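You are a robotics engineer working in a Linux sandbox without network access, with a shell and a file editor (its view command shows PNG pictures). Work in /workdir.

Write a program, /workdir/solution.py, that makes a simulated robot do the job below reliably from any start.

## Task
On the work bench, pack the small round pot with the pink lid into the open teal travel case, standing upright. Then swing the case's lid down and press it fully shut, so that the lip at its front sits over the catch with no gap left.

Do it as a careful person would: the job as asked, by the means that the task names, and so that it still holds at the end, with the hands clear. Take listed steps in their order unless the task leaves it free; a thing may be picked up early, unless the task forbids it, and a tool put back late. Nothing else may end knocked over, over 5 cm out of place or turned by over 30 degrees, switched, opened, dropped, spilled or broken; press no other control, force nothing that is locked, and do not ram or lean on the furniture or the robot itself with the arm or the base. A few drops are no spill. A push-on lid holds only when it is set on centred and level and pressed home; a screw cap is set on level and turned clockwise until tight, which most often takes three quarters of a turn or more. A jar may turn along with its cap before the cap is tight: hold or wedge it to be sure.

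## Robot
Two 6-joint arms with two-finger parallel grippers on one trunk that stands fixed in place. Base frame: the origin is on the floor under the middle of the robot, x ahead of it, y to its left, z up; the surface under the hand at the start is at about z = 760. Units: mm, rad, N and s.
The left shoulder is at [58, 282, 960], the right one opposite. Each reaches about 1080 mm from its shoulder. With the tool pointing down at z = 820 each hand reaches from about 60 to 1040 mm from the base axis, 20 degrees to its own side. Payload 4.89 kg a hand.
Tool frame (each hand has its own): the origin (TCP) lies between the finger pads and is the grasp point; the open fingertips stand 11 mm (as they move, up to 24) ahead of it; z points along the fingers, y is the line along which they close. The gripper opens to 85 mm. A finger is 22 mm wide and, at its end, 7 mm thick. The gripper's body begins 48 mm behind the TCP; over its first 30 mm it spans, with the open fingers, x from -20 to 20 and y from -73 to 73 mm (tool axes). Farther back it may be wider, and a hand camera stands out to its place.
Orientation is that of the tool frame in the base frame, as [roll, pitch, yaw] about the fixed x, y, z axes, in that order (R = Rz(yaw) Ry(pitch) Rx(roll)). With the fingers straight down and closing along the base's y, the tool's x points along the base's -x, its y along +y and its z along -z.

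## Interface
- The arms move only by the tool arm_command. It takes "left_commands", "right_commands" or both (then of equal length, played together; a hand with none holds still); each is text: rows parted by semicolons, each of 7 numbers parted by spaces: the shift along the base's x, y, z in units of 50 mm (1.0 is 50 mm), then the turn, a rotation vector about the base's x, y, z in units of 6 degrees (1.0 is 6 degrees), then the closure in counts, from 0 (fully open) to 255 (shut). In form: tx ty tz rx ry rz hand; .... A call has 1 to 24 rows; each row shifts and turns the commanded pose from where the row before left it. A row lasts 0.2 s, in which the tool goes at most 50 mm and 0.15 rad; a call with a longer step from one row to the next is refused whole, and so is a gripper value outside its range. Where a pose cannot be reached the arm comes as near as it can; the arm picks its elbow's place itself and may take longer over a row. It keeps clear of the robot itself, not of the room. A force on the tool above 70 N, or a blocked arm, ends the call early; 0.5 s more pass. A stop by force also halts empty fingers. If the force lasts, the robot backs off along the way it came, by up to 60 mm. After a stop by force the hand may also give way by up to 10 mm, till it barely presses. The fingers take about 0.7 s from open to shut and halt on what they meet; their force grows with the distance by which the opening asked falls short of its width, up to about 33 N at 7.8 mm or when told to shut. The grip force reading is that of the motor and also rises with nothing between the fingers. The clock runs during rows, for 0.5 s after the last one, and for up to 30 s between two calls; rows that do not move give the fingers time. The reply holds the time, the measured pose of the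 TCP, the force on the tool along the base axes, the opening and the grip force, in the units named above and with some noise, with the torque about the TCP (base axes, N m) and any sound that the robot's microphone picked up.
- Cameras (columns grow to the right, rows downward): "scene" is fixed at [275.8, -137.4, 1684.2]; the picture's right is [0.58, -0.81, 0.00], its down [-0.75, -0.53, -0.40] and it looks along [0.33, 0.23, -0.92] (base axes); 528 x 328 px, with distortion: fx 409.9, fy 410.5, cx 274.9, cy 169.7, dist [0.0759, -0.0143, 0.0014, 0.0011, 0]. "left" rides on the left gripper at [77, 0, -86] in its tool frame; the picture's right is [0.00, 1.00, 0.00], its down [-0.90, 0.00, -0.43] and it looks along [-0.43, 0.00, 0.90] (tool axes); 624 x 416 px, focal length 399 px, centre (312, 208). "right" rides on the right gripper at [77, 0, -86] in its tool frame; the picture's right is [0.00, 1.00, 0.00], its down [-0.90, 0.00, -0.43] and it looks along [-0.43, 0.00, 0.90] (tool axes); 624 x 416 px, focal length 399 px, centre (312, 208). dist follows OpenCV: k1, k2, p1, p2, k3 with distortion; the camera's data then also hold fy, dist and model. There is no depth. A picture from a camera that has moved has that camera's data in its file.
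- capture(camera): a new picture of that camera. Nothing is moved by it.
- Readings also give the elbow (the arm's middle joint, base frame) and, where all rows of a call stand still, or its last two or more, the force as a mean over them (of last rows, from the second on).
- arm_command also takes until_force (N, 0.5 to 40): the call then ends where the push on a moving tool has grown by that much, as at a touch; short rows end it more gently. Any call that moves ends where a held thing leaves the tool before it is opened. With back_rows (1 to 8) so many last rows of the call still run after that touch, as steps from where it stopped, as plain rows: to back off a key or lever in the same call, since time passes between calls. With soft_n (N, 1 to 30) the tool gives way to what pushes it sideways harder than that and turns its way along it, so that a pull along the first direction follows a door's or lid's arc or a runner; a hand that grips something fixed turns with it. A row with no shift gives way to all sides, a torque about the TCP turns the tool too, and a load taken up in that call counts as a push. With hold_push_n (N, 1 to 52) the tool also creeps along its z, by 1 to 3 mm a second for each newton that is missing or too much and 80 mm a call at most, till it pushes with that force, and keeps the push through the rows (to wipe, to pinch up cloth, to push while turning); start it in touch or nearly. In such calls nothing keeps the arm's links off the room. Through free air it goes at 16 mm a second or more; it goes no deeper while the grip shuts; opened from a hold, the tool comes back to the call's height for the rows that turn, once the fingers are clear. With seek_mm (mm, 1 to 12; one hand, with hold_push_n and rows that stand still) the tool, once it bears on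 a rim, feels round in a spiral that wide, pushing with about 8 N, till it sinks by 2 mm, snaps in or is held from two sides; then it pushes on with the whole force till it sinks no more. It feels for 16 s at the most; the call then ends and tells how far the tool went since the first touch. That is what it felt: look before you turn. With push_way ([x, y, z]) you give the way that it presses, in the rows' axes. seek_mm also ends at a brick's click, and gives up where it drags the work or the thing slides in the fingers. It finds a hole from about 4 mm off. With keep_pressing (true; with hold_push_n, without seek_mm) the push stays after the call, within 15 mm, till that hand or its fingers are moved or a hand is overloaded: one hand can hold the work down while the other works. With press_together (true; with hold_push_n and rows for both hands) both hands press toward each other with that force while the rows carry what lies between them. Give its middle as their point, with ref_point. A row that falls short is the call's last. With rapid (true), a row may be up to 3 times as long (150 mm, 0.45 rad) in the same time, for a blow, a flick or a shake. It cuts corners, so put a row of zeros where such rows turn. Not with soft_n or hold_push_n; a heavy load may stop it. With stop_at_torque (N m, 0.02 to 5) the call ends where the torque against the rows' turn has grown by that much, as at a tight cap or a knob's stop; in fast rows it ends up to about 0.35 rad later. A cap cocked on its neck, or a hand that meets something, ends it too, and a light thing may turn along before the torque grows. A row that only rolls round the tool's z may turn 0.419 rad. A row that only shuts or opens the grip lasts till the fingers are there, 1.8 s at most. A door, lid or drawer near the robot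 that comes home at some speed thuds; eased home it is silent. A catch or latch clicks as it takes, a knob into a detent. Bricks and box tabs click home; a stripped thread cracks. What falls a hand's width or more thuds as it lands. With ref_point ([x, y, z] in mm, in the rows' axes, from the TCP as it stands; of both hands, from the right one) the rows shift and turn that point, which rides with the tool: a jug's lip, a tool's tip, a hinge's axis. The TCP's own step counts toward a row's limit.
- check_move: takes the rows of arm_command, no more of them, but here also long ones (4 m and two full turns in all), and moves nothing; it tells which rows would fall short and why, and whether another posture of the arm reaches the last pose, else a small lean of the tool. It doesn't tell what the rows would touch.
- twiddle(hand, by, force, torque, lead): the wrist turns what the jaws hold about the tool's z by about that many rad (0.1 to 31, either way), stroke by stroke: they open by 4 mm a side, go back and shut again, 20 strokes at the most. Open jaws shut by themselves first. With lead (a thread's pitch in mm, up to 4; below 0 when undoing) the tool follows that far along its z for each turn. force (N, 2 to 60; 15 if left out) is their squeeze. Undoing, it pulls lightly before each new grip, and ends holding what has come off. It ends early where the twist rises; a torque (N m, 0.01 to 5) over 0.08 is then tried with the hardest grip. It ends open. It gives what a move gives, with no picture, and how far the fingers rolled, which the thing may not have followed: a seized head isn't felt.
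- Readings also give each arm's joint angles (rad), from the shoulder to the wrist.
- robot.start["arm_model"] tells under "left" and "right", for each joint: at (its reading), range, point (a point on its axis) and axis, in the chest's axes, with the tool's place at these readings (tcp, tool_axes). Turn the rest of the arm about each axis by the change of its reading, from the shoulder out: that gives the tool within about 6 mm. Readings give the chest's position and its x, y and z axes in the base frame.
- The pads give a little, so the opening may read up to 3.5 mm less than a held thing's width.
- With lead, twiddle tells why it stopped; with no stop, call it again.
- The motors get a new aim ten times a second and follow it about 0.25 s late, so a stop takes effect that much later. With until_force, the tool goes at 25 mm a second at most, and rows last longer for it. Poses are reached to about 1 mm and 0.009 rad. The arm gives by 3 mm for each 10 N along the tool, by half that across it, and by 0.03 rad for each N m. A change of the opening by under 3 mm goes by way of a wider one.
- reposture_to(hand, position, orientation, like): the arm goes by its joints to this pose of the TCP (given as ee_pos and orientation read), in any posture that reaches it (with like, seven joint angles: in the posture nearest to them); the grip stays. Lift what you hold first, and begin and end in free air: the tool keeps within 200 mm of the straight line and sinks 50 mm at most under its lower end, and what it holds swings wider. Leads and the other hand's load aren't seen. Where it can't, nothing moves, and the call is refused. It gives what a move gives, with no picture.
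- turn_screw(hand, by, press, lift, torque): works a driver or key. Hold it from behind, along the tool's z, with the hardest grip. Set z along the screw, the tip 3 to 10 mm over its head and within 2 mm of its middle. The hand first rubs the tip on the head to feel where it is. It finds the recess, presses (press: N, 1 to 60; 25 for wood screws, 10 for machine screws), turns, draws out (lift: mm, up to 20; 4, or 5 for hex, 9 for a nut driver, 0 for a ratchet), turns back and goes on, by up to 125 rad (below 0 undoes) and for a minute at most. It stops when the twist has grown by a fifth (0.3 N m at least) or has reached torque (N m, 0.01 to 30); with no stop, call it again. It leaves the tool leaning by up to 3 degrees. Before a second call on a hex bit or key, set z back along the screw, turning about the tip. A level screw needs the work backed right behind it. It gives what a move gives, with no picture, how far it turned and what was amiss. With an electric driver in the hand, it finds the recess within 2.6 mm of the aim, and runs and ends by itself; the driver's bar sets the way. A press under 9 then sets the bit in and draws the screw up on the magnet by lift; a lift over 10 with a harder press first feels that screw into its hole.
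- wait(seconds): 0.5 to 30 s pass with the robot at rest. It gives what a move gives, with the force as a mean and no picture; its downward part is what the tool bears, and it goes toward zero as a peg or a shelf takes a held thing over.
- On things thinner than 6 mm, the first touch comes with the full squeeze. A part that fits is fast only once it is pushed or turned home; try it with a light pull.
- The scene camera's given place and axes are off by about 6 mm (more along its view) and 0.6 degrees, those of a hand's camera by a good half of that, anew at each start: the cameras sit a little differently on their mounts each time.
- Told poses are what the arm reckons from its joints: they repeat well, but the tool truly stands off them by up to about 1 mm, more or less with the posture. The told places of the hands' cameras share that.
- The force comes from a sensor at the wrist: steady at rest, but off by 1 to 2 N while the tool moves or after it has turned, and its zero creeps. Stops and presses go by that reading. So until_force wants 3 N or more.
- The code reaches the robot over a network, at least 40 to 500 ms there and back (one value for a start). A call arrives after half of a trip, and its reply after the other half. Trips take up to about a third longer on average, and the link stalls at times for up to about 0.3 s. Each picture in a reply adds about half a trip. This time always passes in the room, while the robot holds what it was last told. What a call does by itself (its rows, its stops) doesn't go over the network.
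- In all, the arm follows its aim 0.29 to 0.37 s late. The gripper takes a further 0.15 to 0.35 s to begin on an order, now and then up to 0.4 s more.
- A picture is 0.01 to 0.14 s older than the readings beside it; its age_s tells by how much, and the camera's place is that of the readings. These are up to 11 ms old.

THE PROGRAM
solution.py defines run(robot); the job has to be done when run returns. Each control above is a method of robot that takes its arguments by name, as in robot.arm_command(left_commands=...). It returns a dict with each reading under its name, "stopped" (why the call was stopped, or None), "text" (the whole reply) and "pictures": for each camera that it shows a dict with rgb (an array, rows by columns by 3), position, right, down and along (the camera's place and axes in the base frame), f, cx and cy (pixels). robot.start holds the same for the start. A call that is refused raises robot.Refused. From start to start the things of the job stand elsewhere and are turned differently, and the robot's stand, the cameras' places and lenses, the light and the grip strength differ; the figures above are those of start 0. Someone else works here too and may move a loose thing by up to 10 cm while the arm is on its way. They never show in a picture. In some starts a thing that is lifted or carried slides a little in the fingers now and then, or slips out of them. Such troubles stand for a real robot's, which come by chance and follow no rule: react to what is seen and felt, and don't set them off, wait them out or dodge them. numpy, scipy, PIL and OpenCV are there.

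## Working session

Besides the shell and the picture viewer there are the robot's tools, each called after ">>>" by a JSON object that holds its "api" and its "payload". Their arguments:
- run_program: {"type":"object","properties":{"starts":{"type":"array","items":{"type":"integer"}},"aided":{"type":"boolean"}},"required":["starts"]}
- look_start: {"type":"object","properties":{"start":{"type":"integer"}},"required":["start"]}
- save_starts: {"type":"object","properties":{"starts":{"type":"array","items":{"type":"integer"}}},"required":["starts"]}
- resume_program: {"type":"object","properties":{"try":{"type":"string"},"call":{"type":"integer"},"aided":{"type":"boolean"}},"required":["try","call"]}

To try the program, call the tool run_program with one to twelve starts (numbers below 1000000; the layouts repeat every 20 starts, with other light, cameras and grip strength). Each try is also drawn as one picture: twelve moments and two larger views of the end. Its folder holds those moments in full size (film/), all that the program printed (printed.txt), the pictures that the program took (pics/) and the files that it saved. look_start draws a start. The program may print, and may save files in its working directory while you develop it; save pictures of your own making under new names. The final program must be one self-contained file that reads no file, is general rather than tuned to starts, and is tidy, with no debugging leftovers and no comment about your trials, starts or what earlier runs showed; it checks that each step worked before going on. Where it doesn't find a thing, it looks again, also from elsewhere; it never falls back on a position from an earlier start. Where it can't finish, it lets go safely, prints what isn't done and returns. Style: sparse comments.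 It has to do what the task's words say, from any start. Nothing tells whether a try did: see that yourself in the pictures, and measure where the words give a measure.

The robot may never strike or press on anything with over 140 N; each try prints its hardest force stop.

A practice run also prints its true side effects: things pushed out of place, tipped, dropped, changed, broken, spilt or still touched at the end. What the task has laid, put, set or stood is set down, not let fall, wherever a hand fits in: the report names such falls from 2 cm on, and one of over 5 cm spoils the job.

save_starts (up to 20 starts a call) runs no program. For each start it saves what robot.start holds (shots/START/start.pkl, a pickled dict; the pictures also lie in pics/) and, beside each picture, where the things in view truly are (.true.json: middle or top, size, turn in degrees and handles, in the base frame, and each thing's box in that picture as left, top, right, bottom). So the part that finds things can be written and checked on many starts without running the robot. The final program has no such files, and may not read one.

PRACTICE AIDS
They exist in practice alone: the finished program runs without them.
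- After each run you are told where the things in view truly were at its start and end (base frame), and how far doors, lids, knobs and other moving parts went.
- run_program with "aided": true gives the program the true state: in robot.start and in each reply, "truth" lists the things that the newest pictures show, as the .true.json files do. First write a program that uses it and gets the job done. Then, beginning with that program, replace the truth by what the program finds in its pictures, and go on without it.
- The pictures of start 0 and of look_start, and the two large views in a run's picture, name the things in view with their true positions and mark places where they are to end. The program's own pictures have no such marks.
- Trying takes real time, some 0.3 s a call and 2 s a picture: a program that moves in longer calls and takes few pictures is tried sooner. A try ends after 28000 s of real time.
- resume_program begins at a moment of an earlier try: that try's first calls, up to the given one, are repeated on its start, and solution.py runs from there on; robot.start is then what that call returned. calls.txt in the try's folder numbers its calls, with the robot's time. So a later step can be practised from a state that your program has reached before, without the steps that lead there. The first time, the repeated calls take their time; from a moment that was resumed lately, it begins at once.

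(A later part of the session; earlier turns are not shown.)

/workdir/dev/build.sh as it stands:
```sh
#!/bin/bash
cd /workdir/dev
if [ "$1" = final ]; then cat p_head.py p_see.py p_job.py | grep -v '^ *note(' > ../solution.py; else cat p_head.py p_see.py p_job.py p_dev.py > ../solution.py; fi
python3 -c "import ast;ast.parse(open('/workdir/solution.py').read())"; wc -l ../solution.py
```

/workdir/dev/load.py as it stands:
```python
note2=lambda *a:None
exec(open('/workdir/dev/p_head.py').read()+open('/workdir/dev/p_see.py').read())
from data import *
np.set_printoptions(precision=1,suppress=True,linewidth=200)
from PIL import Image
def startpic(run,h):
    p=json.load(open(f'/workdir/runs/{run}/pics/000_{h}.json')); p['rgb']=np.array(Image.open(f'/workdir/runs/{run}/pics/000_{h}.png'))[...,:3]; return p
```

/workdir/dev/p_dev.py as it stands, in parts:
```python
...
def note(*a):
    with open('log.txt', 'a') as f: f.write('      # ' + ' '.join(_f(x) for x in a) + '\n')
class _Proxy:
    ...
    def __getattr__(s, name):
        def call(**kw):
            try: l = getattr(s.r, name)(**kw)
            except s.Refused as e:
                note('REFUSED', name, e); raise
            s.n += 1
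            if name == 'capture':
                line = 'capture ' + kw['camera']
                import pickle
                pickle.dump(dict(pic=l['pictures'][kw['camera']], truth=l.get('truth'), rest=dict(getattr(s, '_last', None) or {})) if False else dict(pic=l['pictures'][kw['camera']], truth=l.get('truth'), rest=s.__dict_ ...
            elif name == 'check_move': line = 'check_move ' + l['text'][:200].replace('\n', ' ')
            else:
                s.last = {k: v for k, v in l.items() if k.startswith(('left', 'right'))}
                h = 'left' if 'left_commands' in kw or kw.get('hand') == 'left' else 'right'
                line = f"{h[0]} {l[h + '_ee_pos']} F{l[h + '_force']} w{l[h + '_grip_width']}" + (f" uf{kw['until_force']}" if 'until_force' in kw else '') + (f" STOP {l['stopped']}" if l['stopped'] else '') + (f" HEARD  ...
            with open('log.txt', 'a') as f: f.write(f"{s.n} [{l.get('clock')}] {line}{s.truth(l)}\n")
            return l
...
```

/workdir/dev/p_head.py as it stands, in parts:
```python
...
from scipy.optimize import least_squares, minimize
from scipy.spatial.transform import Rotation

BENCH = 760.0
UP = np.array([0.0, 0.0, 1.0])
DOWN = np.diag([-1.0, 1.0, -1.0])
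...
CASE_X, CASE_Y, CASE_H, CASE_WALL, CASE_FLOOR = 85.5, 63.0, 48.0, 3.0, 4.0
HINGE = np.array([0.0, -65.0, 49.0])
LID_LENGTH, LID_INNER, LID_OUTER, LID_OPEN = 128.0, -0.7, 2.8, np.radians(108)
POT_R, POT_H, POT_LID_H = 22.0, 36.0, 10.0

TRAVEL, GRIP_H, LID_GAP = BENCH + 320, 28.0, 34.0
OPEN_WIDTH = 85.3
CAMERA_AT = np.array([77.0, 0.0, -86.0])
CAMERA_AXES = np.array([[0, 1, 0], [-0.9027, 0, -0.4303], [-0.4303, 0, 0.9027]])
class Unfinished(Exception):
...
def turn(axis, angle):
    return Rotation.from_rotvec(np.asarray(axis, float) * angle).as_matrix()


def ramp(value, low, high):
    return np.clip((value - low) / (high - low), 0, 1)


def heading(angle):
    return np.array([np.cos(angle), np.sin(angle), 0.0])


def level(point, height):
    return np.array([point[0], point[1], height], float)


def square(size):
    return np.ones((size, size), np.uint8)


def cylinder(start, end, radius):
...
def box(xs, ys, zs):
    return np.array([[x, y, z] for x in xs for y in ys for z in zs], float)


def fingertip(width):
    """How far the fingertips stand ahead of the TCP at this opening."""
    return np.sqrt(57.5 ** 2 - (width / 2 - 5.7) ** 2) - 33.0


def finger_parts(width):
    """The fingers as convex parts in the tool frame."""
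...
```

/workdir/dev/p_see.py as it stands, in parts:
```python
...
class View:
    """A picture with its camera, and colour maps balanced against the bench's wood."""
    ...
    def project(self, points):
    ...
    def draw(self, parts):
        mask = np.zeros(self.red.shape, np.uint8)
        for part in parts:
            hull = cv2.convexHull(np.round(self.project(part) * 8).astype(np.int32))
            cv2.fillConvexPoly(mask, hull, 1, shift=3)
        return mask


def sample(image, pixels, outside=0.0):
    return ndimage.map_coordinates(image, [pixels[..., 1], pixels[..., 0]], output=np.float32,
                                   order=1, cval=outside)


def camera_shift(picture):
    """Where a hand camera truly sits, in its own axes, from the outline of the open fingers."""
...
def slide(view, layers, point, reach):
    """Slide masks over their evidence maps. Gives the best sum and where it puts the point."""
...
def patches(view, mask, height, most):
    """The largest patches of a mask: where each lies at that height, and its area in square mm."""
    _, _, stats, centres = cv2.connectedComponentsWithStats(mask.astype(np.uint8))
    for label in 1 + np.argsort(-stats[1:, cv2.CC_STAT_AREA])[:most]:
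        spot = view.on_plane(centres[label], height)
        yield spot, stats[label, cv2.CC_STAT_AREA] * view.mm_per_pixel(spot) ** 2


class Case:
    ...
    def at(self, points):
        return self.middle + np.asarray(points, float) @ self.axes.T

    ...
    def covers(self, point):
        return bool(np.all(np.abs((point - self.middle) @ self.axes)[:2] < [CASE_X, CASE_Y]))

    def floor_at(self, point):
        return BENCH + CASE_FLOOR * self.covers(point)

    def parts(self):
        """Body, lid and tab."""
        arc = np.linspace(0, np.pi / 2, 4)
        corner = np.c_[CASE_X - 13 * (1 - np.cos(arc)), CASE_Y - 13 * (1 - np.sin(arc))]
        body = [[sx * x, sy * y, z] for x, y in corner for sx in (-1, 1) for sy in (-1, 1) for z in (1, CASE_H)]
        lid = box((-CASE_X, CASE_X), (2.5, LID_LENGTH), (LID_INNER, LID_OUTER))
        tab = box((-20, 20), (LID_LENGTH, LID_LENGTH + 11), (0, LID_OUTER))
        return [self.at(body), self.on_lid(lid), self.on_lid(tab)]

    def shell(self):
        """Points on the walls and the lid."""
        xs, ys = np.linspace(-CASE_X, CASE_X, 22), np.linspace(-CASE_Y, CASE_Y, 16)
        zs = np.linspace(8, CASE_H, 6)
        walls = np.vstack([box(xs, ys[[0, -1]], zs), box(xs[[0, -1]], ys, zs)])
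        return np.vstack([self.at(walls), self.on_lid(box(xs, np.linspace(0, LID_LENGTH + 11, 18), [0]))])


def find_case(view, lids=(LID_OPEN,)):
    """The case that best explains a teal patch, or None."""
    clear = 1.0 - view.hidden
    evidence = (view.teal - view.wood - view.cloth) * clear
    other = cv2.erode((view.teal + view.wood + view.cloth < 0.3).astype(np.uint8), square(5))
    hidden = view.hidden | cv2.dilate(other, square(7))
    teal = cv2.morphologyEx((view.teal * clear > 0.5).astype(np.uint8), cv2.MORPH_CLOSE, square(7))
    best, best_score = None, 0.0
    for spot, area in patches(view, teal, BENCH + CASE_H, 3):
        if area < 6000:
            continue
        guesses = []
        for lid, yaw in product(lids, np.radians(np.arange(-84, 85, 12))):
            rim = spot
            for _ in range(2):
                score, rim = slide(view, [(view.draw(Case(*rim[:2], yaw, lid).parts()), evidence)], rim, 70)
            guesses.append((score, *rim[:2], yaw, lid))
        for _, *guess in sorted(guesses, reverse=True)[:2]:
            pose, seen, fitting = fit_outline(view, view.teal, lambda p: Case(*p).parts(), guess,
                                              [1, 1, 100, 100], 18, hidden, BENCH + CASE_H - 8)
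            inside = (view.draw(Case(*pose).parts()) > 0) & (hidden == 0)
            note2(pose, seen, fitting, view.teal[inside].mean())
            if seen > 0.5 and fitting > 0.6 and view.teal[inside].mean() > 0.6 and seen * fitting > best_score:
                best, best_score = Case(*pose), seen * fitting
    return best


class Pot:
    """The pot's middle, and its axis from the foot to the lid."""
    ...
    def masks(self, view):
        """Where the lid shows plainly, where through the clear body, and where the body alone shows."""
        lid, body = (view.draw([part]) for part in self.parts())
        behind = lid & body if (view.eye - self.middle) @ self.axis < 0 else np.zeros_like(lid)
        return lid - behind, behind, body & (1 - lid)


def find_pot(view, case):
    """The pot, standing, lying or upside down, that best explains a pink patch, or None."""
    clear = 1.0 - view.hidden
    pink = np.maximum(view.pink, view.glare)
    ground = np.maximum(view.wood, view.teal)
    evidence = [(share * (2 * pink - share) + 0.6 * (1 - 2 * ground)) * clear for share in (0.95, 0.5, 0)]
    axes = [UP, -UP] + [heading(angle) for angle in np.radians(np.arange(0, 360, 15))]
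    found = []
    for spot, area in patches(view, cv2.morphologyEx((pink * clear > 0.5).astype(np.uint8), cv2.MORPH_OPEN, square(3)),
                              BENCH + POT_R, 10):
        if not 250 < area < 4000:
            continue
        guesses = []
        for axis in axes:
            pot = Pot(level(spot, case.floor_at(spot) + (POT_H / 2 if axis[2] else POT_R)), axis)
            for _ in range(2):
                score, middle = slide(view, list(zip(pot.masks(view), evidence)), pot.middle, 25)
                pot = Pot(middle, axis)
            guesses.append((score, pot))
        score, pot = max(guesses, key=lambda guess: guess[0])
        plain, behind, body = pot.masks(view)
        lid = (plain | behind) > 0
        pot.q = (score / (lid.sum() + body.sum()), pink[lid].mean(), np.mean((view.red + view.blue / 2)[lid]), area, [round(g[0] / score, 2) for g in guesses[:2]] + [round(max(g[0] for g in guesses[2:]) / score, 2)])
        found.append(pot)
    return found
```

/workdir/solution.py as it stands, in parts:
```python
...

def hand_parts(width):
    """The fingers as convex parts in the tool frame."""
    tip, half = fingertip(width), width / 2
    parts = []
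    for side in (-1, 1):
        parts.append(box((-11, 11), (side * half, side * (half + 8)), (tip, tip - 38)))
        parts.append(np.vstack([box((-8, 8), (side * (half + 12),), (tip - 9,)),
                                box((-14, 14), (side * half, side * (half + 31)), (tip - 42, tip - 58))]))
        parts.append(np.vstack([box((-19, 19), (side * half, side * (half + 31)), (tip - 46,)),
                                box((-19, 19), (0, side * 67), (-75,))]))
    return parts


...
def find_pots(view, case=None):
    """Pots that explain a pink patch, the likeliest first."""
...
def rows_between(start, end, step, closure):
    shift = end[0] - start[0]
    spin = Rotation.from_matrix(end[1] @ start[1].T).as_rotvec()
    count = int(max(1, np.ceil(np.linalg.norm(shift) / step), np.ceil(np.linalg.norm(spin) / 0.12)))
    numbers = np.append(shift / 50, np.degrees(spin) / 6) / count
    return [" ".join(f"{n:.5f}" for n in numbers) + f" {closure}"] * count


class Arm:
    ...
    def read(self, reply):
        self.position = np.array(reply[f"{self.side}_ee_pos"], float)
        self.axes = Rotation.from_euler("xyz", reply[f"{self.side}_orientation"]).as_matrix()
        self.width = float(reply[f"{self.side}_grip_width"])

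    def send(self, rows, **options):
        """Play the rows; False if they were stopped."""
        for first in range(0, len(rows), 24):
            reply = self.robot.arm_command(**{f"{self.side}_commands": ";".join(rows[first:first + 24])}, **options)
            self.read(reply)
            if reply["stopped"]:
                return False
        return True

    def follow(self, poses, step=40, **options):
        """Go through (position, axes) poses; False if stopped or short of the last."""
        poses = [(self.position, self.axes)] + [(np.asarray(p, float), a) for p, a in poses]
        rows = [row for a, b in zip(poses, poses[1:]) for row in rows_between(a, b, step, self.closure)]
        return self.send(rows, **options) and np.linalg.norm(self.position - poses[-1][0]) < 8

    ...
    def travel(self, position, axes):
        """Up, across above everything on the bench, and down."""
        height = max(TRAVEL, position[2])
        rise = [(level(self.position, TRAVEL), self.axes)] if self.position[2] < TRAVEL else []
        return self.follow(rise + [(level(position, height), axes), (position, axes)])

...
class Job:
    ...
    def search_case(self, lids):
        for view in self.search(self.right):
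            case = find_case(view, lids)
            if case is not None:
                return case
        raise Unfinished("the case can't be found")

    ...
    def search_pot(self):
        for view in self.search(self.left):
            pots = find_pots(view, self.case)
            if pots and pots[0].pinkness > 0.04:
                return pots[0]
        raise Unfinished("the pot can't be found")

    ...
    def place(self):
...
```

```bash
cd /workdir/dev; python3 - <<'E'
s=open('p_see.py').read()
s=s.replace("            note2(pose, seen, fitting, view.teal[inside].mean())\n","")
s=s.replace("seen > 0.5 and fitting > 0.6 and view.teal","seen > 0.5 and fitting > 0.55 and view.teal")
i=s.index('def find_pot(')
s=s[:i]+'''def find_pots(view, case):
    """Pots, standing, lying or upside down, that explain a pink patch; the likeliest first."""
    clear = 1.0 - view.hidden
    pink = np.maximum(view.pink, view.glare)
    ground = np.maximum(view.wood, view.teal)
    evidence = [(share * (2 * pink - share) + 0.6 * (1 - 2 * ground)) * clear for share in (0.95, 0.5, 0)]
    axes = [UP, -UP] + [heading(angle) for angle in np.radians(np.arange(0, 360, 15))]
    solid = cv2.morphologyEx((pink * clear > 0.5).astype(np.uint8), cv2.MORPH_OPEN, square(3))
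    found = []
    for spot, area in patches(view, solid, BENCH + POT_R, 10):
        if not 200 < area < 4000:
            continue
        guesses = []
        for axis in axes:
            pot = Pot(level(spot, case.floor_at(spot) + (POT_H / 2 if axis[2] else POT_R)), axis)
            for _ in range(2):
                score, middle = slide(view, list(zip(pot.masks(view), evidence)), pot.middle, 25)
                pot = Pot(middle, axis)
            guesses.append((score, pot))
        score, pot = max(guesses, key=lambda guess: guess[0])
        plain, behind, body = pot.masks(view)
        lid = (plain | behind) > 0
        if lid.any():
            fit = score / (lid.sum() + body.sum())
            pinkness = np.mean(view.red[lid] + view.blue[lid] / 2)
            if fit > 0.4 and pinkness > 0.025:
                found.append((fit * min(pinkness, 0.1), pot))
    return [pot for _, pot in sorted(found, key=lambda item: -item[0])]


def find_clutter(views, pot=None):
    """Points over the bench that no view shows to be empty or to belong to the case or the pot."""
    points = box(np.arange(230, 800, 10), np.arange(-300, 560, 10), BENCH + np.arange(15, 260, 15))
    for view in views:
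        known = (view.wood + view.teal + view.cloth > 0.5).astype(np.uint8)
        if pot is not None:
            known |= cv2.dilate(view.draw(pot.parts()), square(9))
        known = cv2.morphologyEx(known, cv2.MORPH_CLOSE, square(5)) & (1 - view.hidden)
        points = points[sample(cv2.erode(known, square(5)), view.project(points)) < 0.5]
    return points
'''
open('p_see.py','w').write(s)
s=open('p_head.py').read()
s=s.replace("TRAVEL, GRIP_H, LID_GAP = BENCH + 320, 28.0, 34.0\n","""GRIP_H = 28.0
CARRY, TRAVEL = BENCH + GRIP_H + CASE_H + 20, BENCH + 320
GRASP_WIDTH, RELEASE_WIDTH, LID_GAP = 66.0, 58.0, 34.0
TIP_OVER = np.radians(62)
""").replace("from scipy.spatial.transform","from scipy.spatial import ConvexHull\nfrom scipy.spatial.transform")
s+='''

def hand_parts(width):
    """Fingers, body, wrist, camera and the box opposite to it."""
    return finger_parts(width) + [cylinder(-75 * UP, -190 * UP, 40), cylinder(-190 * UP, -300 * UP, 55),
                                  box((35, 104), (-25, 25), (-72, -135)), box((-60, -35), (-20, 20), (-100, -155))]


def hand_axes(yaw, lean=0.0, pitch=0.0):
    """Fingers down and closing along y; pitch raises the camera's side, lean moves the wrist to +y."""
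    return turn(UP, yaw) @ turn([1, 0, 0], -lean) @ DOWN @ turn([0, 1, 0], pitch)
'''
open('p_head.py','w').write(s)
E
cat > p_job.py <<'E'


# ---------------------------------------------------------------- moving

def crowding(points, poses, width):
    """How many of the points the hand would touch or nearly touch in these poses."""
    hulls = [ConvexHull(part).equations for part in hand_parts(width)]
    touched = set()
    for position, axes in poses:
        local = (points - position) @ axes
        near = np.flatnonzero(np.hypot(local[:, 0], local[:, 1]) < 120)
        for hull in hulls:
            touched.update(near[(local[near] @ hull[:, :3].T + hull[:, 3]).max(axis=1) < 7])
    return len(touched)


def column(point, axes, top, bottom):
    return [(level(point, height), axes) for height in np.linspace(top, bottom, 2 + int((top - bottom) / 30))]


def rows_between(start, end, step, closure):
    shift = end[0] - start[0]
    spin = Rotation.from_matrix(end[1] @ start[1].T).as_rotvec()
    count = int(max(1, np.ceil(np.linalg.norm(shift) / step), np.ceil(np.linalg.norm(spin) / 0.12)))
    numbers = np.append(shift / 50, np.degrees(spin) / 6) / count
    return [" ".join(f"{n:.5f}" for n in numbers) + f" {closure}"] * count


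class Arm:
    def __init__(self, robot, side):
        self.robot, self.side, self.closure = robot, side, 0
        self.camera_shift = camera_shift(robot.start["pictures"][side])
        self.read(robot.start)

    def read(self, reply):
        self.position = np.array(reply[f"{self.side}_ee_pos"], float)
        self.axes = Rotation.from_euler("xyz", reply[f"{self.side}_orientation"]).as_matrix()
        self.yaw = np.arctan2(-self.axes[0, 1], self.axes[1, 1])
        self.width = float(reply[f"{self.side}_grip_width"])

    def send(self, rows, **options):
        """Play the rows; False if they were stopped."""
        for first in range(0, len(rows), 24):
            reply = self.robot.arm_command(**{f"{self.side}_commands": ";".join(rows[first:first + 24])}, **options)
            self.read(reply)
            if reply["stopped"]:
                return False
        return True

    def follow(self, poses, step=40, **options):
        """Go through (position, axes) poses; False if stopped or short of the last."""
        poses = [(self.position, self.axes), *poses]
        rows = [row for start, end in zip(poses, poses[1:]) for row in rows_between(start, end, step, self.closure)]
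        position, axes = poses[-1]
        return (self.send(rows, **options) and np.linalg.norm(self.position - position) < 8
                and np.abs(self.axes - axes).max() < 0.1)

    def move(self, position, axes=None, step=40, **options):
        return self.follow([(position, self.axes if axes is None else axes)], step, **options)

    def travel(self, position, axes):
        """Up, across above everything on the bench, and down."""
        rise = [(level(self.position, TRAVEL), self.axes)] if self.position[2] < TRAVEL - 5 else []
        over = level(position, max(TRAVEL, position[2]))
        wide_turn = np.trace(axes @ self.axes.T) < 0
        unwind = [(level((self.position + over) / 2, over[2]), DOWN)] if wide_turn else []
        return self.follow(rise + unwind + [(over, axes), (position, axes)])

    def park(self):
        return self.travel(np.array([420, 380 if self.side == "left" else -400, TRAVEL + 50]), DOWN)

    def feel_down(self, lowest, force, step=2):
        """Sink till something is met. Gives the height reached."""
        self.move(level(self.position, lowest), step=step, until_force=force)
        return self.position[2]

    def set_opening(self, width):
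        closure = int(round(255 * (1 - width / OPEN_WIDTH)))
        if closure != self.closure:
            self.closure = closure
            self.send([f"0 0 0 0 0 0 {closure}"])

    def holds_pot(self):
        if self.closure < 255:
            return False
        self.read(self.robot.wait(seconds=0.5))
        return POT_H - 6 < self.width < 2 * POT_R + 14

    def look(self):
        picture = self.robot.capture(camera=self.side)["pictures"][self.side]
        return View(picture, self.camera_shift, self.width)

    def look_at(self, target, axes, distance):
        self.travel(target - axes @ (CAMERA_AT + distance * CAMERA_AXES[2]), axes)
        return self.look()


# ---------------------------------------------------------------- the job

class Job:
    """The left hand packs the pot while the right one watches the case; then the right one shuts it."""

    def __init__(self, robot):
        self.robot = robot
        self.left, self.right = Arm(robot, "left"), Arm(robot, "right")
        self.case = self.case_view = self.clutter = None

    def scene(self):
        return View(self.robot.capture(camera="scene")["pictures"]["scene"])

    def search(self, arm):
        """Views of the bench: the scene camera's, then the hand's from place after place."""
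        yield self.scene()
        side = 1 if arm is self.left else -1
        for x, y in ((520, 100), (380, 100), (520, -100), (380, -100), (720, 0), (520, 320)):
            yield arm.look_at(np.array([x, side * y, BENCH]), DOWN, 520)
        arm.park()
        yield self.scene()

    def obstacles(self):
        return np.vstack([self.clutter, self.case.shell()])

    def locate_case(self, look, lids=(LID_OPEN,)):
        """Find the case in the right hand's view that look() takes of it, searching where that fails."""
        views = self.search(self.right)
        while True:
            if self.case is not None:
                self.case_view = look()
                self.case = find_case(self.case_view, lids)
                if self.case is not None:
                    note('case', self.case.pose)
                    return
            view = next(views, None)
            if view is None:
                raise Unfinished("the case can't be found")
            self.case = find_case(view, lids)

    def look_from_behind(self):
        axes = turn([1, 0, 0], np.radians(15)) @ hand_axes(np.pi / 2)
        return self.right.look_at(self.case.at(UP * CASE_H), axes, 560)

    def look_from_above(self):
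        return self.right.look_at(self.case.at([0, -20, CASE_H]), hand_axes(self.case.yaw), 400)

    def case_stayed(self, tolerance):
        """Look again from where the right hand is, and note the case's place if it has changed."""
        case = find_case(self.right.look(), [self.case.lid])
        if case is None:
            case, tolerance = find_case(self.scene(), [self.case.lid]), 25
        note('stayed?', case and case.pose)
        if case is not None and case.distance(self.case) > tolerance:
            self.case = case
            return False
        return case is not None

    def pot_near(self, view, pot, reach):
        pots = [other for other in find_pots(view, self.case) if np.linalg.norm(other.middle - pot.middle) < reach]
        note('pot', self.left.position[2], [(p.middle, p.axis) for p in pots])
        return pots[0] if pots else None

    def confirm_pot(self, pot):
        """Look from aslant and from above till two views agree; these also show what stands around."""
        views, agreed = [], False
        for distance, pitch in [(430, 0.0), (400, -0.3)] * 2:
            views.append(self.left.look_at(pot.middle, hand_axes(0, pitch=pitch), distance))
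            before, pot = pot, self.pot_near(views[-1], pot, 130)
            if pot is None:
                return None
            if len(views) > 1 and np.linalg.norm(pot.middle - before.middle) < 12:
                self.clutter = find_clutter([self.case_view, *views[-2:]], pot)
                return pot
        return None

    def locate_pot(self):
        for view in self.search(self.left):
            for candidate in find_pots(view, self.case)[:2]:
                pot = self.confirm_pot(candidate)
                if pot is not None:
                    return pot
        raise Unfinished("the pot can't be found")

    def choose_grasp(self, pot):
        """The yaw with the most room for the hand, and how crowded it is there."""
        obstacles, options = self.obstacles(), []
        for yaw in np.radians(np.arange(-165, 136, 15)):
            axes = hand_axes(yaw)
            poses = column(pot.middle, axes, TRAVEL, self.case.floor_at(pot.middle) + GRIP_H)
            touched = crowding(obstacles, poses, GRASP_WIDTH)
            awkward = 2 * np.arccos(np.clip(pot.axis @ axes[:, 0], -1, 1)) if pot.lying else 2 * abs(yaw)
            options.append((touched + awkward, yaw, touched))
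        note('grasp', min(options), [o[2] for o in options])
        return min(options)[1:]

    def pick(self, pot, yaw):
        """Close in on the pot, looking on the way. Gives the pot as last seen if it is held."""
        hand, axes = self.left, hand_axes(yaw)
        hand.travel(level(pot.middle, TRAVEL), axes)
        for height in (BENCH + 190, CARRY):
            pot = hand.move(level(pot.middle, height), axes) and self.pot_near(hand.look(), pot, 12)
            if not pot:
                return None
        hand.set_opening(GRASP_WIDTH)
        grip = level(pot.middle, self.case.floor_at(pot.middle) + GRIP_H)
        if not (hand.move(grip, axes, until_force=5) and self.pot_near(hand.look(), pot, 12)):
            return None
        hand.set_opening(0)
        if hand.holds_pot() and hand.move(level(grip, CARRY), step=15) and hand.holds_pot():
            return pot
        return None

    def plan_carry(self, goals, pitch=0.0):
        """The roomiest way to over one of the (point, yaw) goals; the first, low and direct, if it is free."""
        hand, obstacles, options = self.left, self.obstacles(), []
        for rank, (goal, yaw) in enumerate(goals):
            descent = column(goal, hand_axes(yaw, pitch=pitch), CARRY, self.case.floor_at(goal) + GRIP_H)
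            for height, late, penalty in ((CARRY, 1, 0), (CARRY, 4, 1), (TRAVEL, 1, 20)):
                route = [(level(hand.position + share * (goal - hand.position), height),
                          hand_axes(hand.yaw + share ** late * (yaw - hand.yaw))) for share in np.linspace(0, 1, 9)]
                route += [(level(goal, CARRY), hand_axes(yaw)), descent[0]]
                options.append((crowding(obstacles, route + descent, RELEASE_WIDTH) + penalty + 2 * rank, route))
        note('carry', [o[0] for o in options])
        return min(options, key=lambda option: option[0])[1]

    def set_down(self):
        """Lower the held pot till it rests and let go. False if it met something higher up, or is gone."""
        hand = self.left
        rest = self.case.floor_at(hand.position) + GRIP_H
        heights = [hand.feel_down(rest + 16, 4, step=5)]
        while len(heights) < 3 or (heights[-2] - heights[-1] > 1 and len(heights) < 6):
            if heights[-1] > rest + 34 or not hand.holds_pot():
                hand.move(level(hand.position, CARRY), step=15)
                return False
            heights.append(hand.feel_down(rest - 6, 4))
        note('down', heights)
        hand.set_opening(RELEASE_WIDTH)
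        return True

    def put_in_case(self):
        hand = self.left
        for _ in range(5):
            self.case_stayed(4)
            yaws = self.case.yaw + np.radians([-90, -65, -115, -35, 0])
            route = self.plan_carry([(self.case.middle, yaw) for yaw in yaws])
            there = all(hand.follow(leg, step=25) and self.case_stayed(10) for leg in (route[:5], route[5:]))
            if there and self.set_down():
                return True
            if not hand.holds_pot():
                break
        return False

    def put_on_bench(self, pitch=0.0):
        """Set the held pot on a free spot; pitched, so that it comes to rest a quarter turn on."""
        spots = [np.array([x, self.case.middle[1] + ahead, BENCH]) for ahead in (190, 250, 310) for x in (410, 360, 460)]
        route = self.plan_carry([(spot, np.pi / 2) for spot in spots], pitch)
        return self.left.follow(route, step=25) and self.set_down()

    def free_left_hand(self):
        hand = self.left
        if hand.holds_pot() and not self.put_on_bench() and hand.holds_pot():
            hand.feel_down(BENCH + GRIP_H - 6, 4, step=4)
        if hand.closure == 255:
            hand.set_opening(RELEASE_WIDTH)
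        if hand.position[2] < TRAVEL - 5:
            hand.move(level(hand.position, TRAVEL))
        hand.set_opening(OPEN_WIDTH)
        hand.park()

    def pot_is_packed(self):
        self.locate_case(self.look_from_above)
        return any(pot.upright and self.case.covers(pot.middle) for pot in find_pots(self.case_view, self.case))

    def pack_pot(self):
        for _ in range(9):
            self.locate_case(self.look_from_behind)
            pot = self.locate_pot()
            yaw, touched = self.choose_grasp(pot)
            placed = pot.upright and self.case.covers(pot.middle) and touched > 0
            pot = not placed and self.pick(pot, yaw)
            if pot and pot.upright:
                placed = self.put_in_case()
            elif pot:
                can_tip = not pot.lying or pot.axis @ self.left.axes[:, 0] > 0.8
                self.put_on_bench(TIP_OVER * can_tip)
            self.free_left_hand()
            if placed and self.pot_is_packed():
                return
        raise Unfinished("it won't stand in the case")

    def astride(self, offset, angle, back=0.0):
        """The pose with the lid's edge between the fingers and against the front one."""
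        lean = np.clip(np.pi / 2 - angle, -0.26, 0.26)
        slant = abs(np.pi / 2 - angle - lean)
        depth = min(24.0, (LID_GAP - 6 - 3.5 / np.cos(slant)) / max(np.tan(slant), 0.01))
        axes = hand_axes(self.case.yaw, lean)
        edge = self.case.at(HINGE + [offset, LID_LENGTH * np.cos(angle), LID_LENGTH * np.sin(angle)])
        return edge - axes @ [0, LID_GAP / 2, fingertip(LID_GAP) - depth + back], axes

    def swing_lid(self):
        """Take the lid's edge loosely between the fingers, beside the lip, and ease it down."""
        hand = self.right
        angles = np.linspace(self.case.lid - (LID_GAP / 2 - 2) / LID_LENGTH, np.radians(10), 24)
        clutter = find_clutter([self.case_view, self.scene()])
        arcs = {offset: [self.astride(offset, angle) for angle in angles] for offset in (-45, 45, -68, 68)}
        offset = min(arcs, key=lambda offset: max(2, crowding(clutter, arcs[offset][::3], LID_GAP)))
        note('swing', offset, [crowding(clutter, arcs[o][::3], LID_GAP) for o in arcs])
        hand.set_opening(LID_GAP)
        if (hand.move(*self.astride(offset, angles[0], back=60)) and self.case_stayed(6)
                and hand.move(*arcs[offset][0], until_force=4) and hand.follow(arcs[offset][1:])):
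            hand.move(hand.position + hand.axes @ [0, 8, -6], step=3)
        hand.move(level(hand.position, TRAVEL))
        hand.set_opening(OPEN_WIDTH)

    def press_lid(self):
        """Press over the catch. True if the lid then lies as low there as it does by the hinge."""
        hand, axes = self.right, hand_axes(self.case.yaw)
        shut = BENCH + HINGE[2] + LID_OUTER + fingertip(0)
        front, back = self.case.at([0, 50, 0]), self.case.at([0, -45, 0])
        hand.set_opening(0)
        heights = []
        for spot, force in ((front, 15), (front, 3), (back, 3)):
            if not (hand.move(level(spot, shut + 35), axes) and hand.move(level(spot, shut + 14), axes)):
                break
            heights.append(hand.feel_down(shut - 4 - force / 2, force, step=1.5))
            hand.move(level(spot, shut + 35), axes)
        note('touch', heights)
        hand.move(level(hand.position, TRAVEL))
        hand.set_opening(OPEN_WIDTH)
        return len(heights) == 3 and abs(heights[1] - heights[2]) < 0.9 and abs(heights[1] - shut) < 3.5

    def shut_case(self):
        latched = None
        for _ in range(8):
            if latched is not None and self.case.distance(latched) < 8:
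                return
            if self.case.lid > np.radians(25):
                latched = self.swing_lid()
            else:
                latched = self.case if self.press_lid() else None
            self.locate_case(self.look_from_above, np.radians([0, 55, 80, 108]))
        raise Unfinished("it won't latch")


def run(robot):
    job = Job(robot)
    steps = [("packing the pot", job.pack_pot), ("shutting the case", job.shut_case)]
    try:
        job.left.park()
        while steps:
            steps[0][1]()
            steps.pop(0)
    except (Unfinished, robot.Refused) as trouble:
        print(f"Not done: {' and '.join(name for name, _ in steps)} ({trouble})")
        job.free_left_hand()
    job.right.park()
E
python3 - <<'E'
s=open('/workdir/dev/p_see.py').read()
s=s.replace('''    def parts(self):
        """Body, lid and tab."""''','''    def distance(self, other):
        return np.linalg.norm(self.parts()[0] - other.parts()[0], axis=1).max()

    def parts(self):
        """Body, lid and tab."""''')
open('/workdir/dev/p_see.py','w').write(s)
s=open('/workdir/dev/p_dev.py').read()
s=s.replace("h = 'left' if 'left_commands' in kw or kw.get('hand') == 'left' else 'right'","h = 'left' if 'left_commands' in kw or name == 'wait' else 'right'")
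s=s.replace("f\" STOP {l['stopped']}\"","f\" STOP {l['stopped'][:30] if 'as much as was asked' in l['stopped'] else l['stopped']}\"")
open('/workdir/dev/p_dev.py','w').write(s)
E
./build.sh
```

```text
804 ../solution.py
```

>>> {"api": "run_program", "payload": {"starts": [120], "aided": true}}

```text
start 120: the program ran to its end; ended at 109 s after 66 calls; force stops 0; side effects: none; picture: runs/013_start120/film.png
truly, at the start (base frame, mm): pink-lidded travel pot middle [531.0, 150.0, 777.0], turned 180.0 degrees; case top [591.0, -20.0, 764.0], turned 180.0 degrees; travel case lid middle [591.0, -107.0, 872.0], turned to 108.0 degrees (shut 0.0, open 108.0); large white pump head middle [632.0, 210.0, 992.0], slid to -0.0 (shut 0.0, open 14.0); large white pump top middle [635.0, 205.0, 869.0], turned -146.0 degrees; travel case snap lip middle [591.0, -122.0, 935.0], slid to -0.0 (shut 0.0, open 2.0); white spray button middle [620.0, 350.0, 871.0], slid to -0.0 (shut 0.0, open 5.0); clear spray cover middle [620.0, 350.0, 867.0], turned 165.0 degrees; large white-topped pump bottle middle [635.0, 205.0, 858.0], turned -146.0 degrees; white spray top middle [620.0, 350.0, 813.0], turned 165.0 degrees; pink pot lid middle [531.0, 150.0, 791.0], turned 180.0 degrees; small orange pump middle [625.0, 435.0, 871.0], slid to -0.0 (shut 0.0, open 6.0); small white-topped spray bottle middle [620.0, 350.0, 805.0], turned 165.0 degrees; orange pump top middle [620.0, 435.0, 812.0], turned 4.0 degrees; small orange-topped lotion bottle middle [620.0, 435.0, 805.0], turned 4.0 degrees; clear spray cover middle [620.0, 520.0, 867.0], turned -170.0 degrees
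truly, at the end (base frame, mm): pink-lidded travel pot middle [589.0, -23.0, 781.0], turned 130.0 degrees; travel case lid middle [591.0, -19.0, 810.0], turned to -0.0 degrees (shut 0.0, open 108.0); large white pump head middle [632.0, 210.0, 992.0], slid to -0.0 (shut 0.0, open 14.0); white spray button middle [620.0, 350.0, 871.0], slid to -0.0 (shut 0.0, open 5.0); clear spray cover middle [620.0, 350.0, 867.0], turned 165.0 degrees; small orange pump middle [625.0, 435.0, 871.0], slid to -0.0 (shut 0.0, open 6.0); large white pump top middle [635.0, 205.0, 869.0], turned -146.0 degrees; white spray top middle [620.0, 350.0, 813.0], turned 165.0 degrees; orange pump top middle [620.0, 435.0, 812.0], turned 4.0 degrees; pink spray button middle [620.0, 520.0, 871.0], slid to -0.0 (shut 0.0, open 5.0); clear spray cover middle [620.0, 520.0, 867.0], turned -170.0 degrees; pink spray top middle [620.0, 520.0, 813.0], turned -170.0 degrees; small white-topped spray bottle middle [620.0, 350.0, 805.0], turned 165.0 degrees; small orange-topped lotion bottle middle [620.0, 435.0, 805.0], turned 4.0 degrees; large white-topped pump bottle middle [635.0, 205.0, 858.0], turned -146.0 degrees; small pink-topped spray bottle middle [620.0, 520.0, 805.0], turned -170.0 degrees
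truly, parts that move: travel case lid turns from 0 (shut) to 108 (open) degrees: 108 at the start, -0 to 108 on the way, -0 at the end; large white pump head slides from 0 (shut) to 14 (open) mm: -0 at the start, -0 to -0 on the way, -0 at the end; travel case snap lip slides from 0 (shut) to 2 (open) mm: -0 at the start, -0 to 0.3 on the way, 0.3 at the end; white spray button slides from 0 (shut) to 5 (open) mm: -0 at the start, -0 to -0 on the way, -0 at the end; small orange pump slides from 0 (shut) to 6 (open) mm: -0 at the start, -0 to -0 on the way, -0 at the end; pink spray button slides from 0 (shut) to 5 (open) mm: -0 at the start, -0 to -0 on the way, -0 at the end
```

```bash
cd /workdir; cut -c1-175 runs/013_start120/log.txt | grep -v capture | sed 's/ case \[591.0, -20.0, 764.0\] -*180.0//; s/STOP stopped in row/STOP/' | grep -E '#|STOP|HEARD|lid [0-9-]\.'; grep -n 'lip' runs/013_start120/printed.txt | head -3; python3 - <<'E'
import pickle,glob
for f in sorted(glob.glob('/workdir/runs/013_start120/v*right.pkl'))[-3:]:
    print(f[-14:],[(x['name'],x.get('now')) for x in pickle.load(open(f,'rb'))['truth'] if 'case' in x['name']])
E
```

```text
      # case [589.44, -22.01, -0.01, 1.88]
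      # pot 1079.90 (([530.9, 151.1, 778.0], [0.0, 0.0, 1.0]))
      # pot 1013.10 (([530.2, 151.4, 778.0], [0.0, 0.0, 1.0]))
      # grasp (45.52, 0.26, 45) (237, 254, 190, 130, 98, 121, 114, 112, 74, 67, 62, 52, 45, 48, 50, 58, 57, 68, 73, 92, 99)
      # pot 950.60 (([530.8, 151.0, 778.0], [0.0, 0.0, 1.0]))
      # pot 856.50 (([530.0, 150.4, 778.0], [0.0, 0.0, 1.0]))
      # pot 787.90 (([530.2, 150.0, 778.0], [0.0, 0.0, 1.0]))
      # stayed? [589.26, -21.27, -0.01, 1.89]
      # carry (406, 437, 345, 433, 464, 318, 442, 461, 386, 454, 467, 305, 462, 457, 312)
      # stayed? [589.72, -22.2, -0.0, 1.88]
      # stayed? [589.57, -21.62, -0.01, 1.88]
29 [44.6] l [588.7, -22.1, 792.0] F[0.0, -0.4, 1.0] w42.4 uf4 STOP 10 (left hand): | pot [589.0, -23.0, 781.0] 0 lid 108.0
31 [47.0] l [588.7, -22.1, 792.0] F[0.3, 0.1, 0.7] w42.4 uf4 STOP 3 (left hand): 
      # down (807.50, 792.00, 792.00)
      # case [588.52, -18.9, -0.0, 1.9]
      # swing -68 (207, 464, 134, 451)
      # stayed? [589.34, -19.69, -0.01, 1.89]
43 [71.6] r [520.6, 28.8, 849.2] F[0.4, -1.1, -0.5] w34.4 | pot [589.0, -23.0, 781.0] 0 lid 8.3
44 [73.1] r [520.2, 38.5, 852.0] F[1.0, -1.7, -1.1] w34.4 | pot [589.0, -23.0, 781.0] 0 lid 1.7
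      # case [589.78, -19.86, -0.01, -0.03]
52 [87.9] r [590.6, 29.9, 835.8] F[0.4, 0.4, 1.3] w0.0 uf15 STOP 15 (right hand) HEARD thud | pot [589.0, -23.0, 781.0] 0 lid 
56 [93.8] r [590.5, 30.2, 836.0] F[0.1, 0.2, 0.3] w0.0 uf3 STOP 13 (right hand)
60 [99.9] r [589.3, -64.6, 835.9] F[0.0, -0.2, 0.2] w0.0 uf3 STOP 12 (right hand)
      # touch (835.80, 836.00, 835.90)
      # case [589.48, -19.98, -0.01, -0.03]
v041_right.pkl [('case', None), ('travel case lid', 108.0), ('travel case snap lip', -0.0), ('travel case', None)]
v048_right.pkl [('case', None), ('travel case lid', 1.7), ('travel case', None)]
v065_right.pkl [('case', None), ('travel case lid', -0.0), ('travel case', None)]
```

```bash
cd /workdir/dev; cat > x_lip.py <<'E'


def run(robot):
    a = Arm.__new__(Arm); a.robot, a.side, a.closure, a.camera_shift = robot, 'left', 0, np.zeros(3); a.read(robot.start)
    a.travel(np.array([470, 120, 900.]), hand_axes(-1.0, pitch=0)); 
    a.move(np.array([500, 130, 850.]), hand_axes(-0.85, pitch=-0.0) @ turn([0, 1, 0], -0.7))
    r = robot.capture(camera='left'); print([(x['name'], x.get('now')) for x in r['truth'] if 'case' in x['name']])
    a.move(np.array([470, 120, 900.]), hand_axes(-1.0))
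E
cat p_head.py p_see.py p_job.py x_lip.py p_dev.py > ../solution.py; sed -n '/^17 /,/^29 /p' ../runs/013_start120/log.txt | cut -c1-110 | grep -v -E 'capture|#'
```

```text
18 [25.9] l [530.0, 150.7, 787.9] F[-0.1, 0.0, -0.1] w42.4 | pot [531.0, 151.0, 777.0] 0 case [591.0, -20.0, 7
19 [27.0] l [530.0, 150.7, 787.9] F[0.0, 0.0, -0.1] w42.4
20 [28.7] l [530.0, 149.8, 856.0] F[0.1, 0.1, -0.7] w42.4 | pot [531.0, 150.0, 845.0] 0 case [591.0, -20.0, 76
21 [29.8] l [529.9, 149.7, 855.8] F[0.1, 0.4, -0.3] w42.4
23 [33.8] l [560.1, 63.9, 1080.4] F[-1.2, -0.3, -0.7] w42.4 | pot [561.0, 64.0, 1069.0] 0 case [591.0, -20.0, 
25 [37.7] l [588.7, -22.2, 855.6] F[-3.0, -0.9, -0.7] w42.4 | pot [589.0, -23.0, 845.0] 0 case [591.0, -20.0, 
27 [41.0] l [588.8, -22.4, 807.5] F[-0.3, 0.5, -0.1] w42.4 uf4 | pot [589.0, -23.0, 797.0] 0 case [591.0, -20.
28 [42.0] l [588.8, -22.4, 807.5] F[-0.1, 0.5, -0.3] w42.4
29 [44.6] l [588.7, -22.1, 792.0] F[0.0, -0.4, 1.0] w42.4 uf4 STOP stopped in row 10 (left hand): | pot [589.0
```

>>> {"api": "resume_program", "payload": {"try": "013_start120", "call": 66, "aided": true}}

```text
start 120: the program ran to its end; ended at 117 s after 4 calls; force stops 0; side effects: none; picture: runs/014_start120/film.png
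truly, at the start (base frame, mm): pink-lidded travel pot middle [531.0, 150.0, 777.0], turned 180.0 degrees; case top [591.0, -20.0, 764.0], turned 180.0 degrees; travel case lid middle [591.0, -107.0, 872.0], turned to 108.0 degrees (shut 0.0, open 108.0); large white pump head middle [632.0, 210.0, 992.0], slid to -0.0 (shut 0.0, open 14.0); large white pump top middle [635.0, 205.0, 869.0], turned -146.0 degrees; travel case snap lip middle [591.0, -122.0, 935.0], slid to -0.0 (shut 0.0, open 2.0); white spray button middle [620.0, 350.0, 871.0], slid to -0.0 (shut 0.0, open 5.0); clear spray cover middle [620.0, 350.0, 867.0], turned 165.0 degrees; large white-topped pump bottle middle [635.0, 205.0, 858.0], turned -146.0 degrees; white spray top middle [620.0, 350.0, 813.0], turned 165.0 degrees; pink pot lid middle [531.0, 150.0, 791.0], turned 180.0 degrees; small orange pump middle [625.0, 435.0, 871.0], slid to -0.0 (shut 0.0, open 6.0); small white-topped spray bottle middle [620.0, 350.0, 805.0], turned 165.0 degrees; orange pump top middle [620.0, 435.0, 812.0], turned 4.0 degrees; small orange-topped lotion bottle middle [620.0, 435.0, 805.0], turned 4.0 degrees; clear spray cover middle [620.0, 520.0, 867.0], turned -170.0 degrees
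truly, at the end (base frame, mm): travel case lid middle [591.0, -19.0, 810.0], turned to -0.0 degrees (shut 0.0, open 108.0); travel case snap lip middle [591.0, 46.0, 804.0], slid to 0.0 (shut 0.0, open 2.0); large white pump top middle [635.0, 205.0, 869.0], turned -146.0 degrees; large white-topped pump bottle middle [635.0, 205.0, 858.0], turned -146.0 degrees; large white pump head middle [632.0, 210.0, 992.0], slid to -0.0 (shut 0.0, open 14.0); travel case middle [591.0, -20.0, 784.0], turned -180.0 degrees; white spray button middle [620.0, 350.0, 871.0], slid to -0.0 (shut 0.0, open 5.0); clear spray cover middle [620.0, 350.0, 867.0], turned 165.0 degrees; white spray top middle [620.0, 350.0, 813.0], turned 165.0 degrees; small white-topped spray bottle middle [620.0, 350.0, 805.0], turned 165.0 degrees; small orange pump middle [625.0, 435.0, 871.0], slid to -0.0 (shut 0.0, open 6.0); orange pump top middle [620.0, 435.0, 812.0], turned 4.0 degrees; small orange-topped lotion bottle middle [620.0, 435.0, 805.0], turned 4.0 degrees; small funnel middle [760.0, 330.0, 783.0], turned 180.0 degrees; pink spray button middle [620.0, 520.0, 871.0], slid to -0.0 (shut 0.0, open 5.0); clear spray cover middle [620.0, 520.0, 867.0], turned -170.0 degrees
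truly, parts that move: travel case lid turns from 0 (shut) to 108 (open) degrees: 108 at the start, -0 to 108 on the way, -0 at the end; large white pump head slides from 0 (shut) to 14 (open) mm: -0 at the start, -0 to -0 on the way, -0 at the end; travel case snap lip slides from 0 (shut) to 2 (open) mm: -0 at the start, -0 to 0.3 on the way, 0 at the end; white spray button slides from 0 (shut) to 5 (open) mm: -0 at the start, -0 to -0 on the way, -0 at the end; small orange pump slides from 0 (shut) to 6 (open) mm: -0 at the start, -0 to -0 on the way, -0 at the end; pink spray button slides from 0 (shut) to 5 (open) mm: -0 at the start, -0 to -0 on the way, -0 at the end
[('case', None), ('travel case lid', -0.0), ('travel case snap lip', 0.0), ('travel case', None)]
```

```bash
cd /workdir/dev; cat > t_clut.py <<'E'
from load import *
import sys
run=sys.argv[1]; L=lambda n:pickle.load(open(glob.glob(f'/workdir/runs/{run}/v{n:03d}_*.pkl')[0],'rb'))['pic']
fs=sorted(glob.glob(f'/workdir/runs/{run}/v*.pkl')); print([f.split('/')[-1] for f in fs[:6]])
sh={h:camera_shift(startpic(run,h)) for h in('left','right')}
fs=[f for f in fs if 'scene' not in f][:3]
vs=[View(pickle.load(open(f,'rb'))['pic'],sh[f.split('_')[-1][:-4]],85) for f in fs]
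case=find_case(vs[0]); pot=find_pots(vs[2],case)[0]; pts=find_clutter(vs,pot)
top=np.zeros((57,86)); 
for p in pts: i,j=int(round((p[0]-230)/10)),int(round((p[1]+300)/10)); top[i,j]+=1
im=cv2.resize((ramp(top,0,6)*255).astype(np.uint8),(468,312),interpolation=cv2.INTER_NEAREST)
ims=[cv2.resize(v.rgb.clip(0,255).astype(np.uint8)[...,::-1],(468,312)) for v in vs]+[np.dstack([im]*3)]
cv2.imwrite('m.png',np.vstack([np.hstack(ims[:2]),np.hstack(ims[2:])]))
E
python3 t_clut.py 013_start120; python3 -c "
import pickle,cv2,glob,numpy as np
im=pickle.load(open(glob.glob('/workdir/runs/014_start120/v*left.pkl')[0],'rb'))['pic']['rgb'][...,::-1]
m=cv2.imread('/workdir/dev/m.png'); a=np.zeros((624,468,3),np.uint8); a[:312]=cv2.resize(im,(468,312)); cv2.imwrite('/workdir/dev/m.png',np.hstack([m,a]))"
```

```text
['v002_scene.pkl', 'v004_right.pkl', 'v005_scene.pkl', 'v007_left.pkl', 'v009_left.pkl', 'v012_left.pkl']
```

View /workdir/dev/m.png

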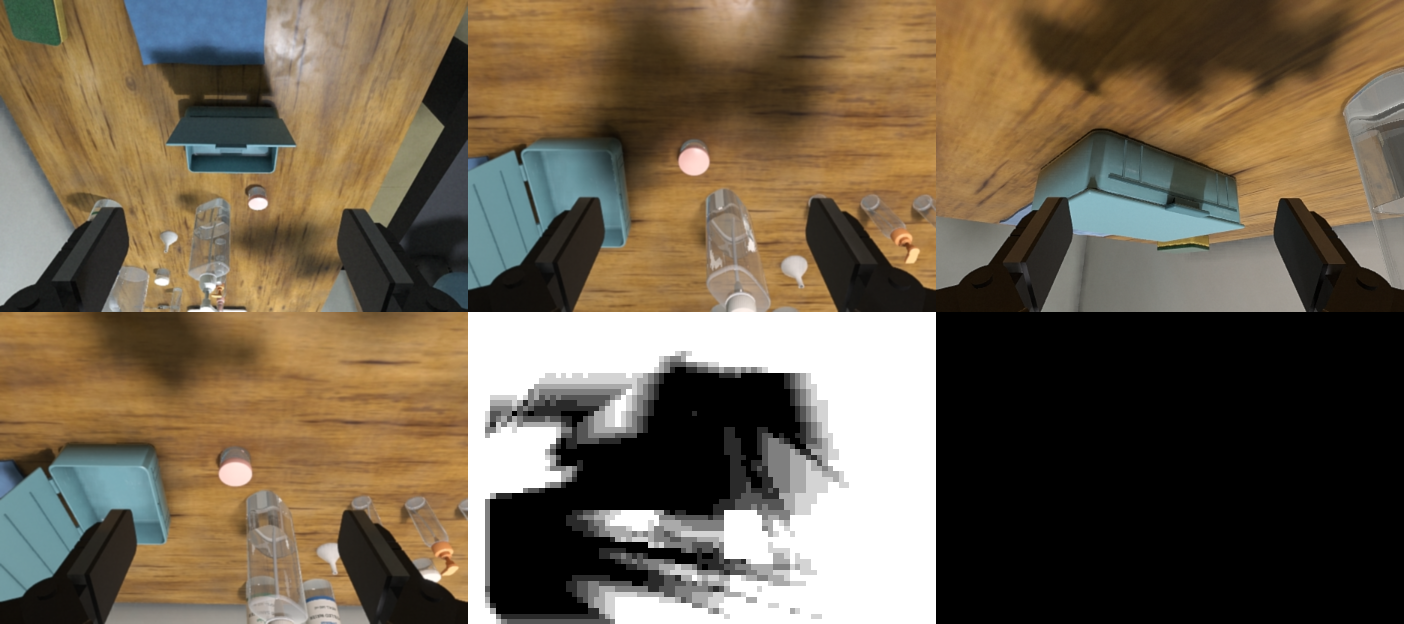

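```bash
cd /workdir/dev; python3 - <<'E'
s=open('p_see.py').read()
i=s.index('def find_clutter(')
s=s[:i]+'''def find_clutter(views, pot=None):
    """Points where something taller than the case may stand: no view shows them, or those below, to be empty."""
    heights = BENCH + np.arange(55, 260, 15)
    points = box(np.arange(230, 800, 10), np.arange(-300, 560, 10), heights).reshape(-1, len(heights), 3)
    unseen = np.ones(points.shape[:2], bool)
    for view in views:
        known = (view.wood + view.teal + view.cloth > 0.5).astype(np.uint8)
        if pot is not None:
            known |= cv2.dilate(view.draw(pot.parts()), square(9))
        known = cv2.morphologyEx(known, cv2.MORPH_CLOSE, square(5)) & (1 - view.hidden)
        unseen &= sample(cv2.erode(known, square(5)), view.project(points)) < 0.5
    return points[np.logical_and.accumulate(unseen, axis=1)]
'''
open('p_see.py','w').write(s)
s=open('p_job.py').read()
s=s.replace("""        views, agreed = [], False
        for distance, pitch in [(430, 0.0), (400, -0.3)] * 2:
            views.append(self.left.look_at(pot.middle, hand_axes(0, pitch=pitch), distance))""","""        views = []
        for pitch in (0.0, 0.3) * 2:
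            views.append(self.left.look_at(pot.middle, hand_axes(0, pitch=pitch), 480))""")
open('p_job.py','w').write(s)
E
./build.sh
```

```text
806 ../solution.py
```

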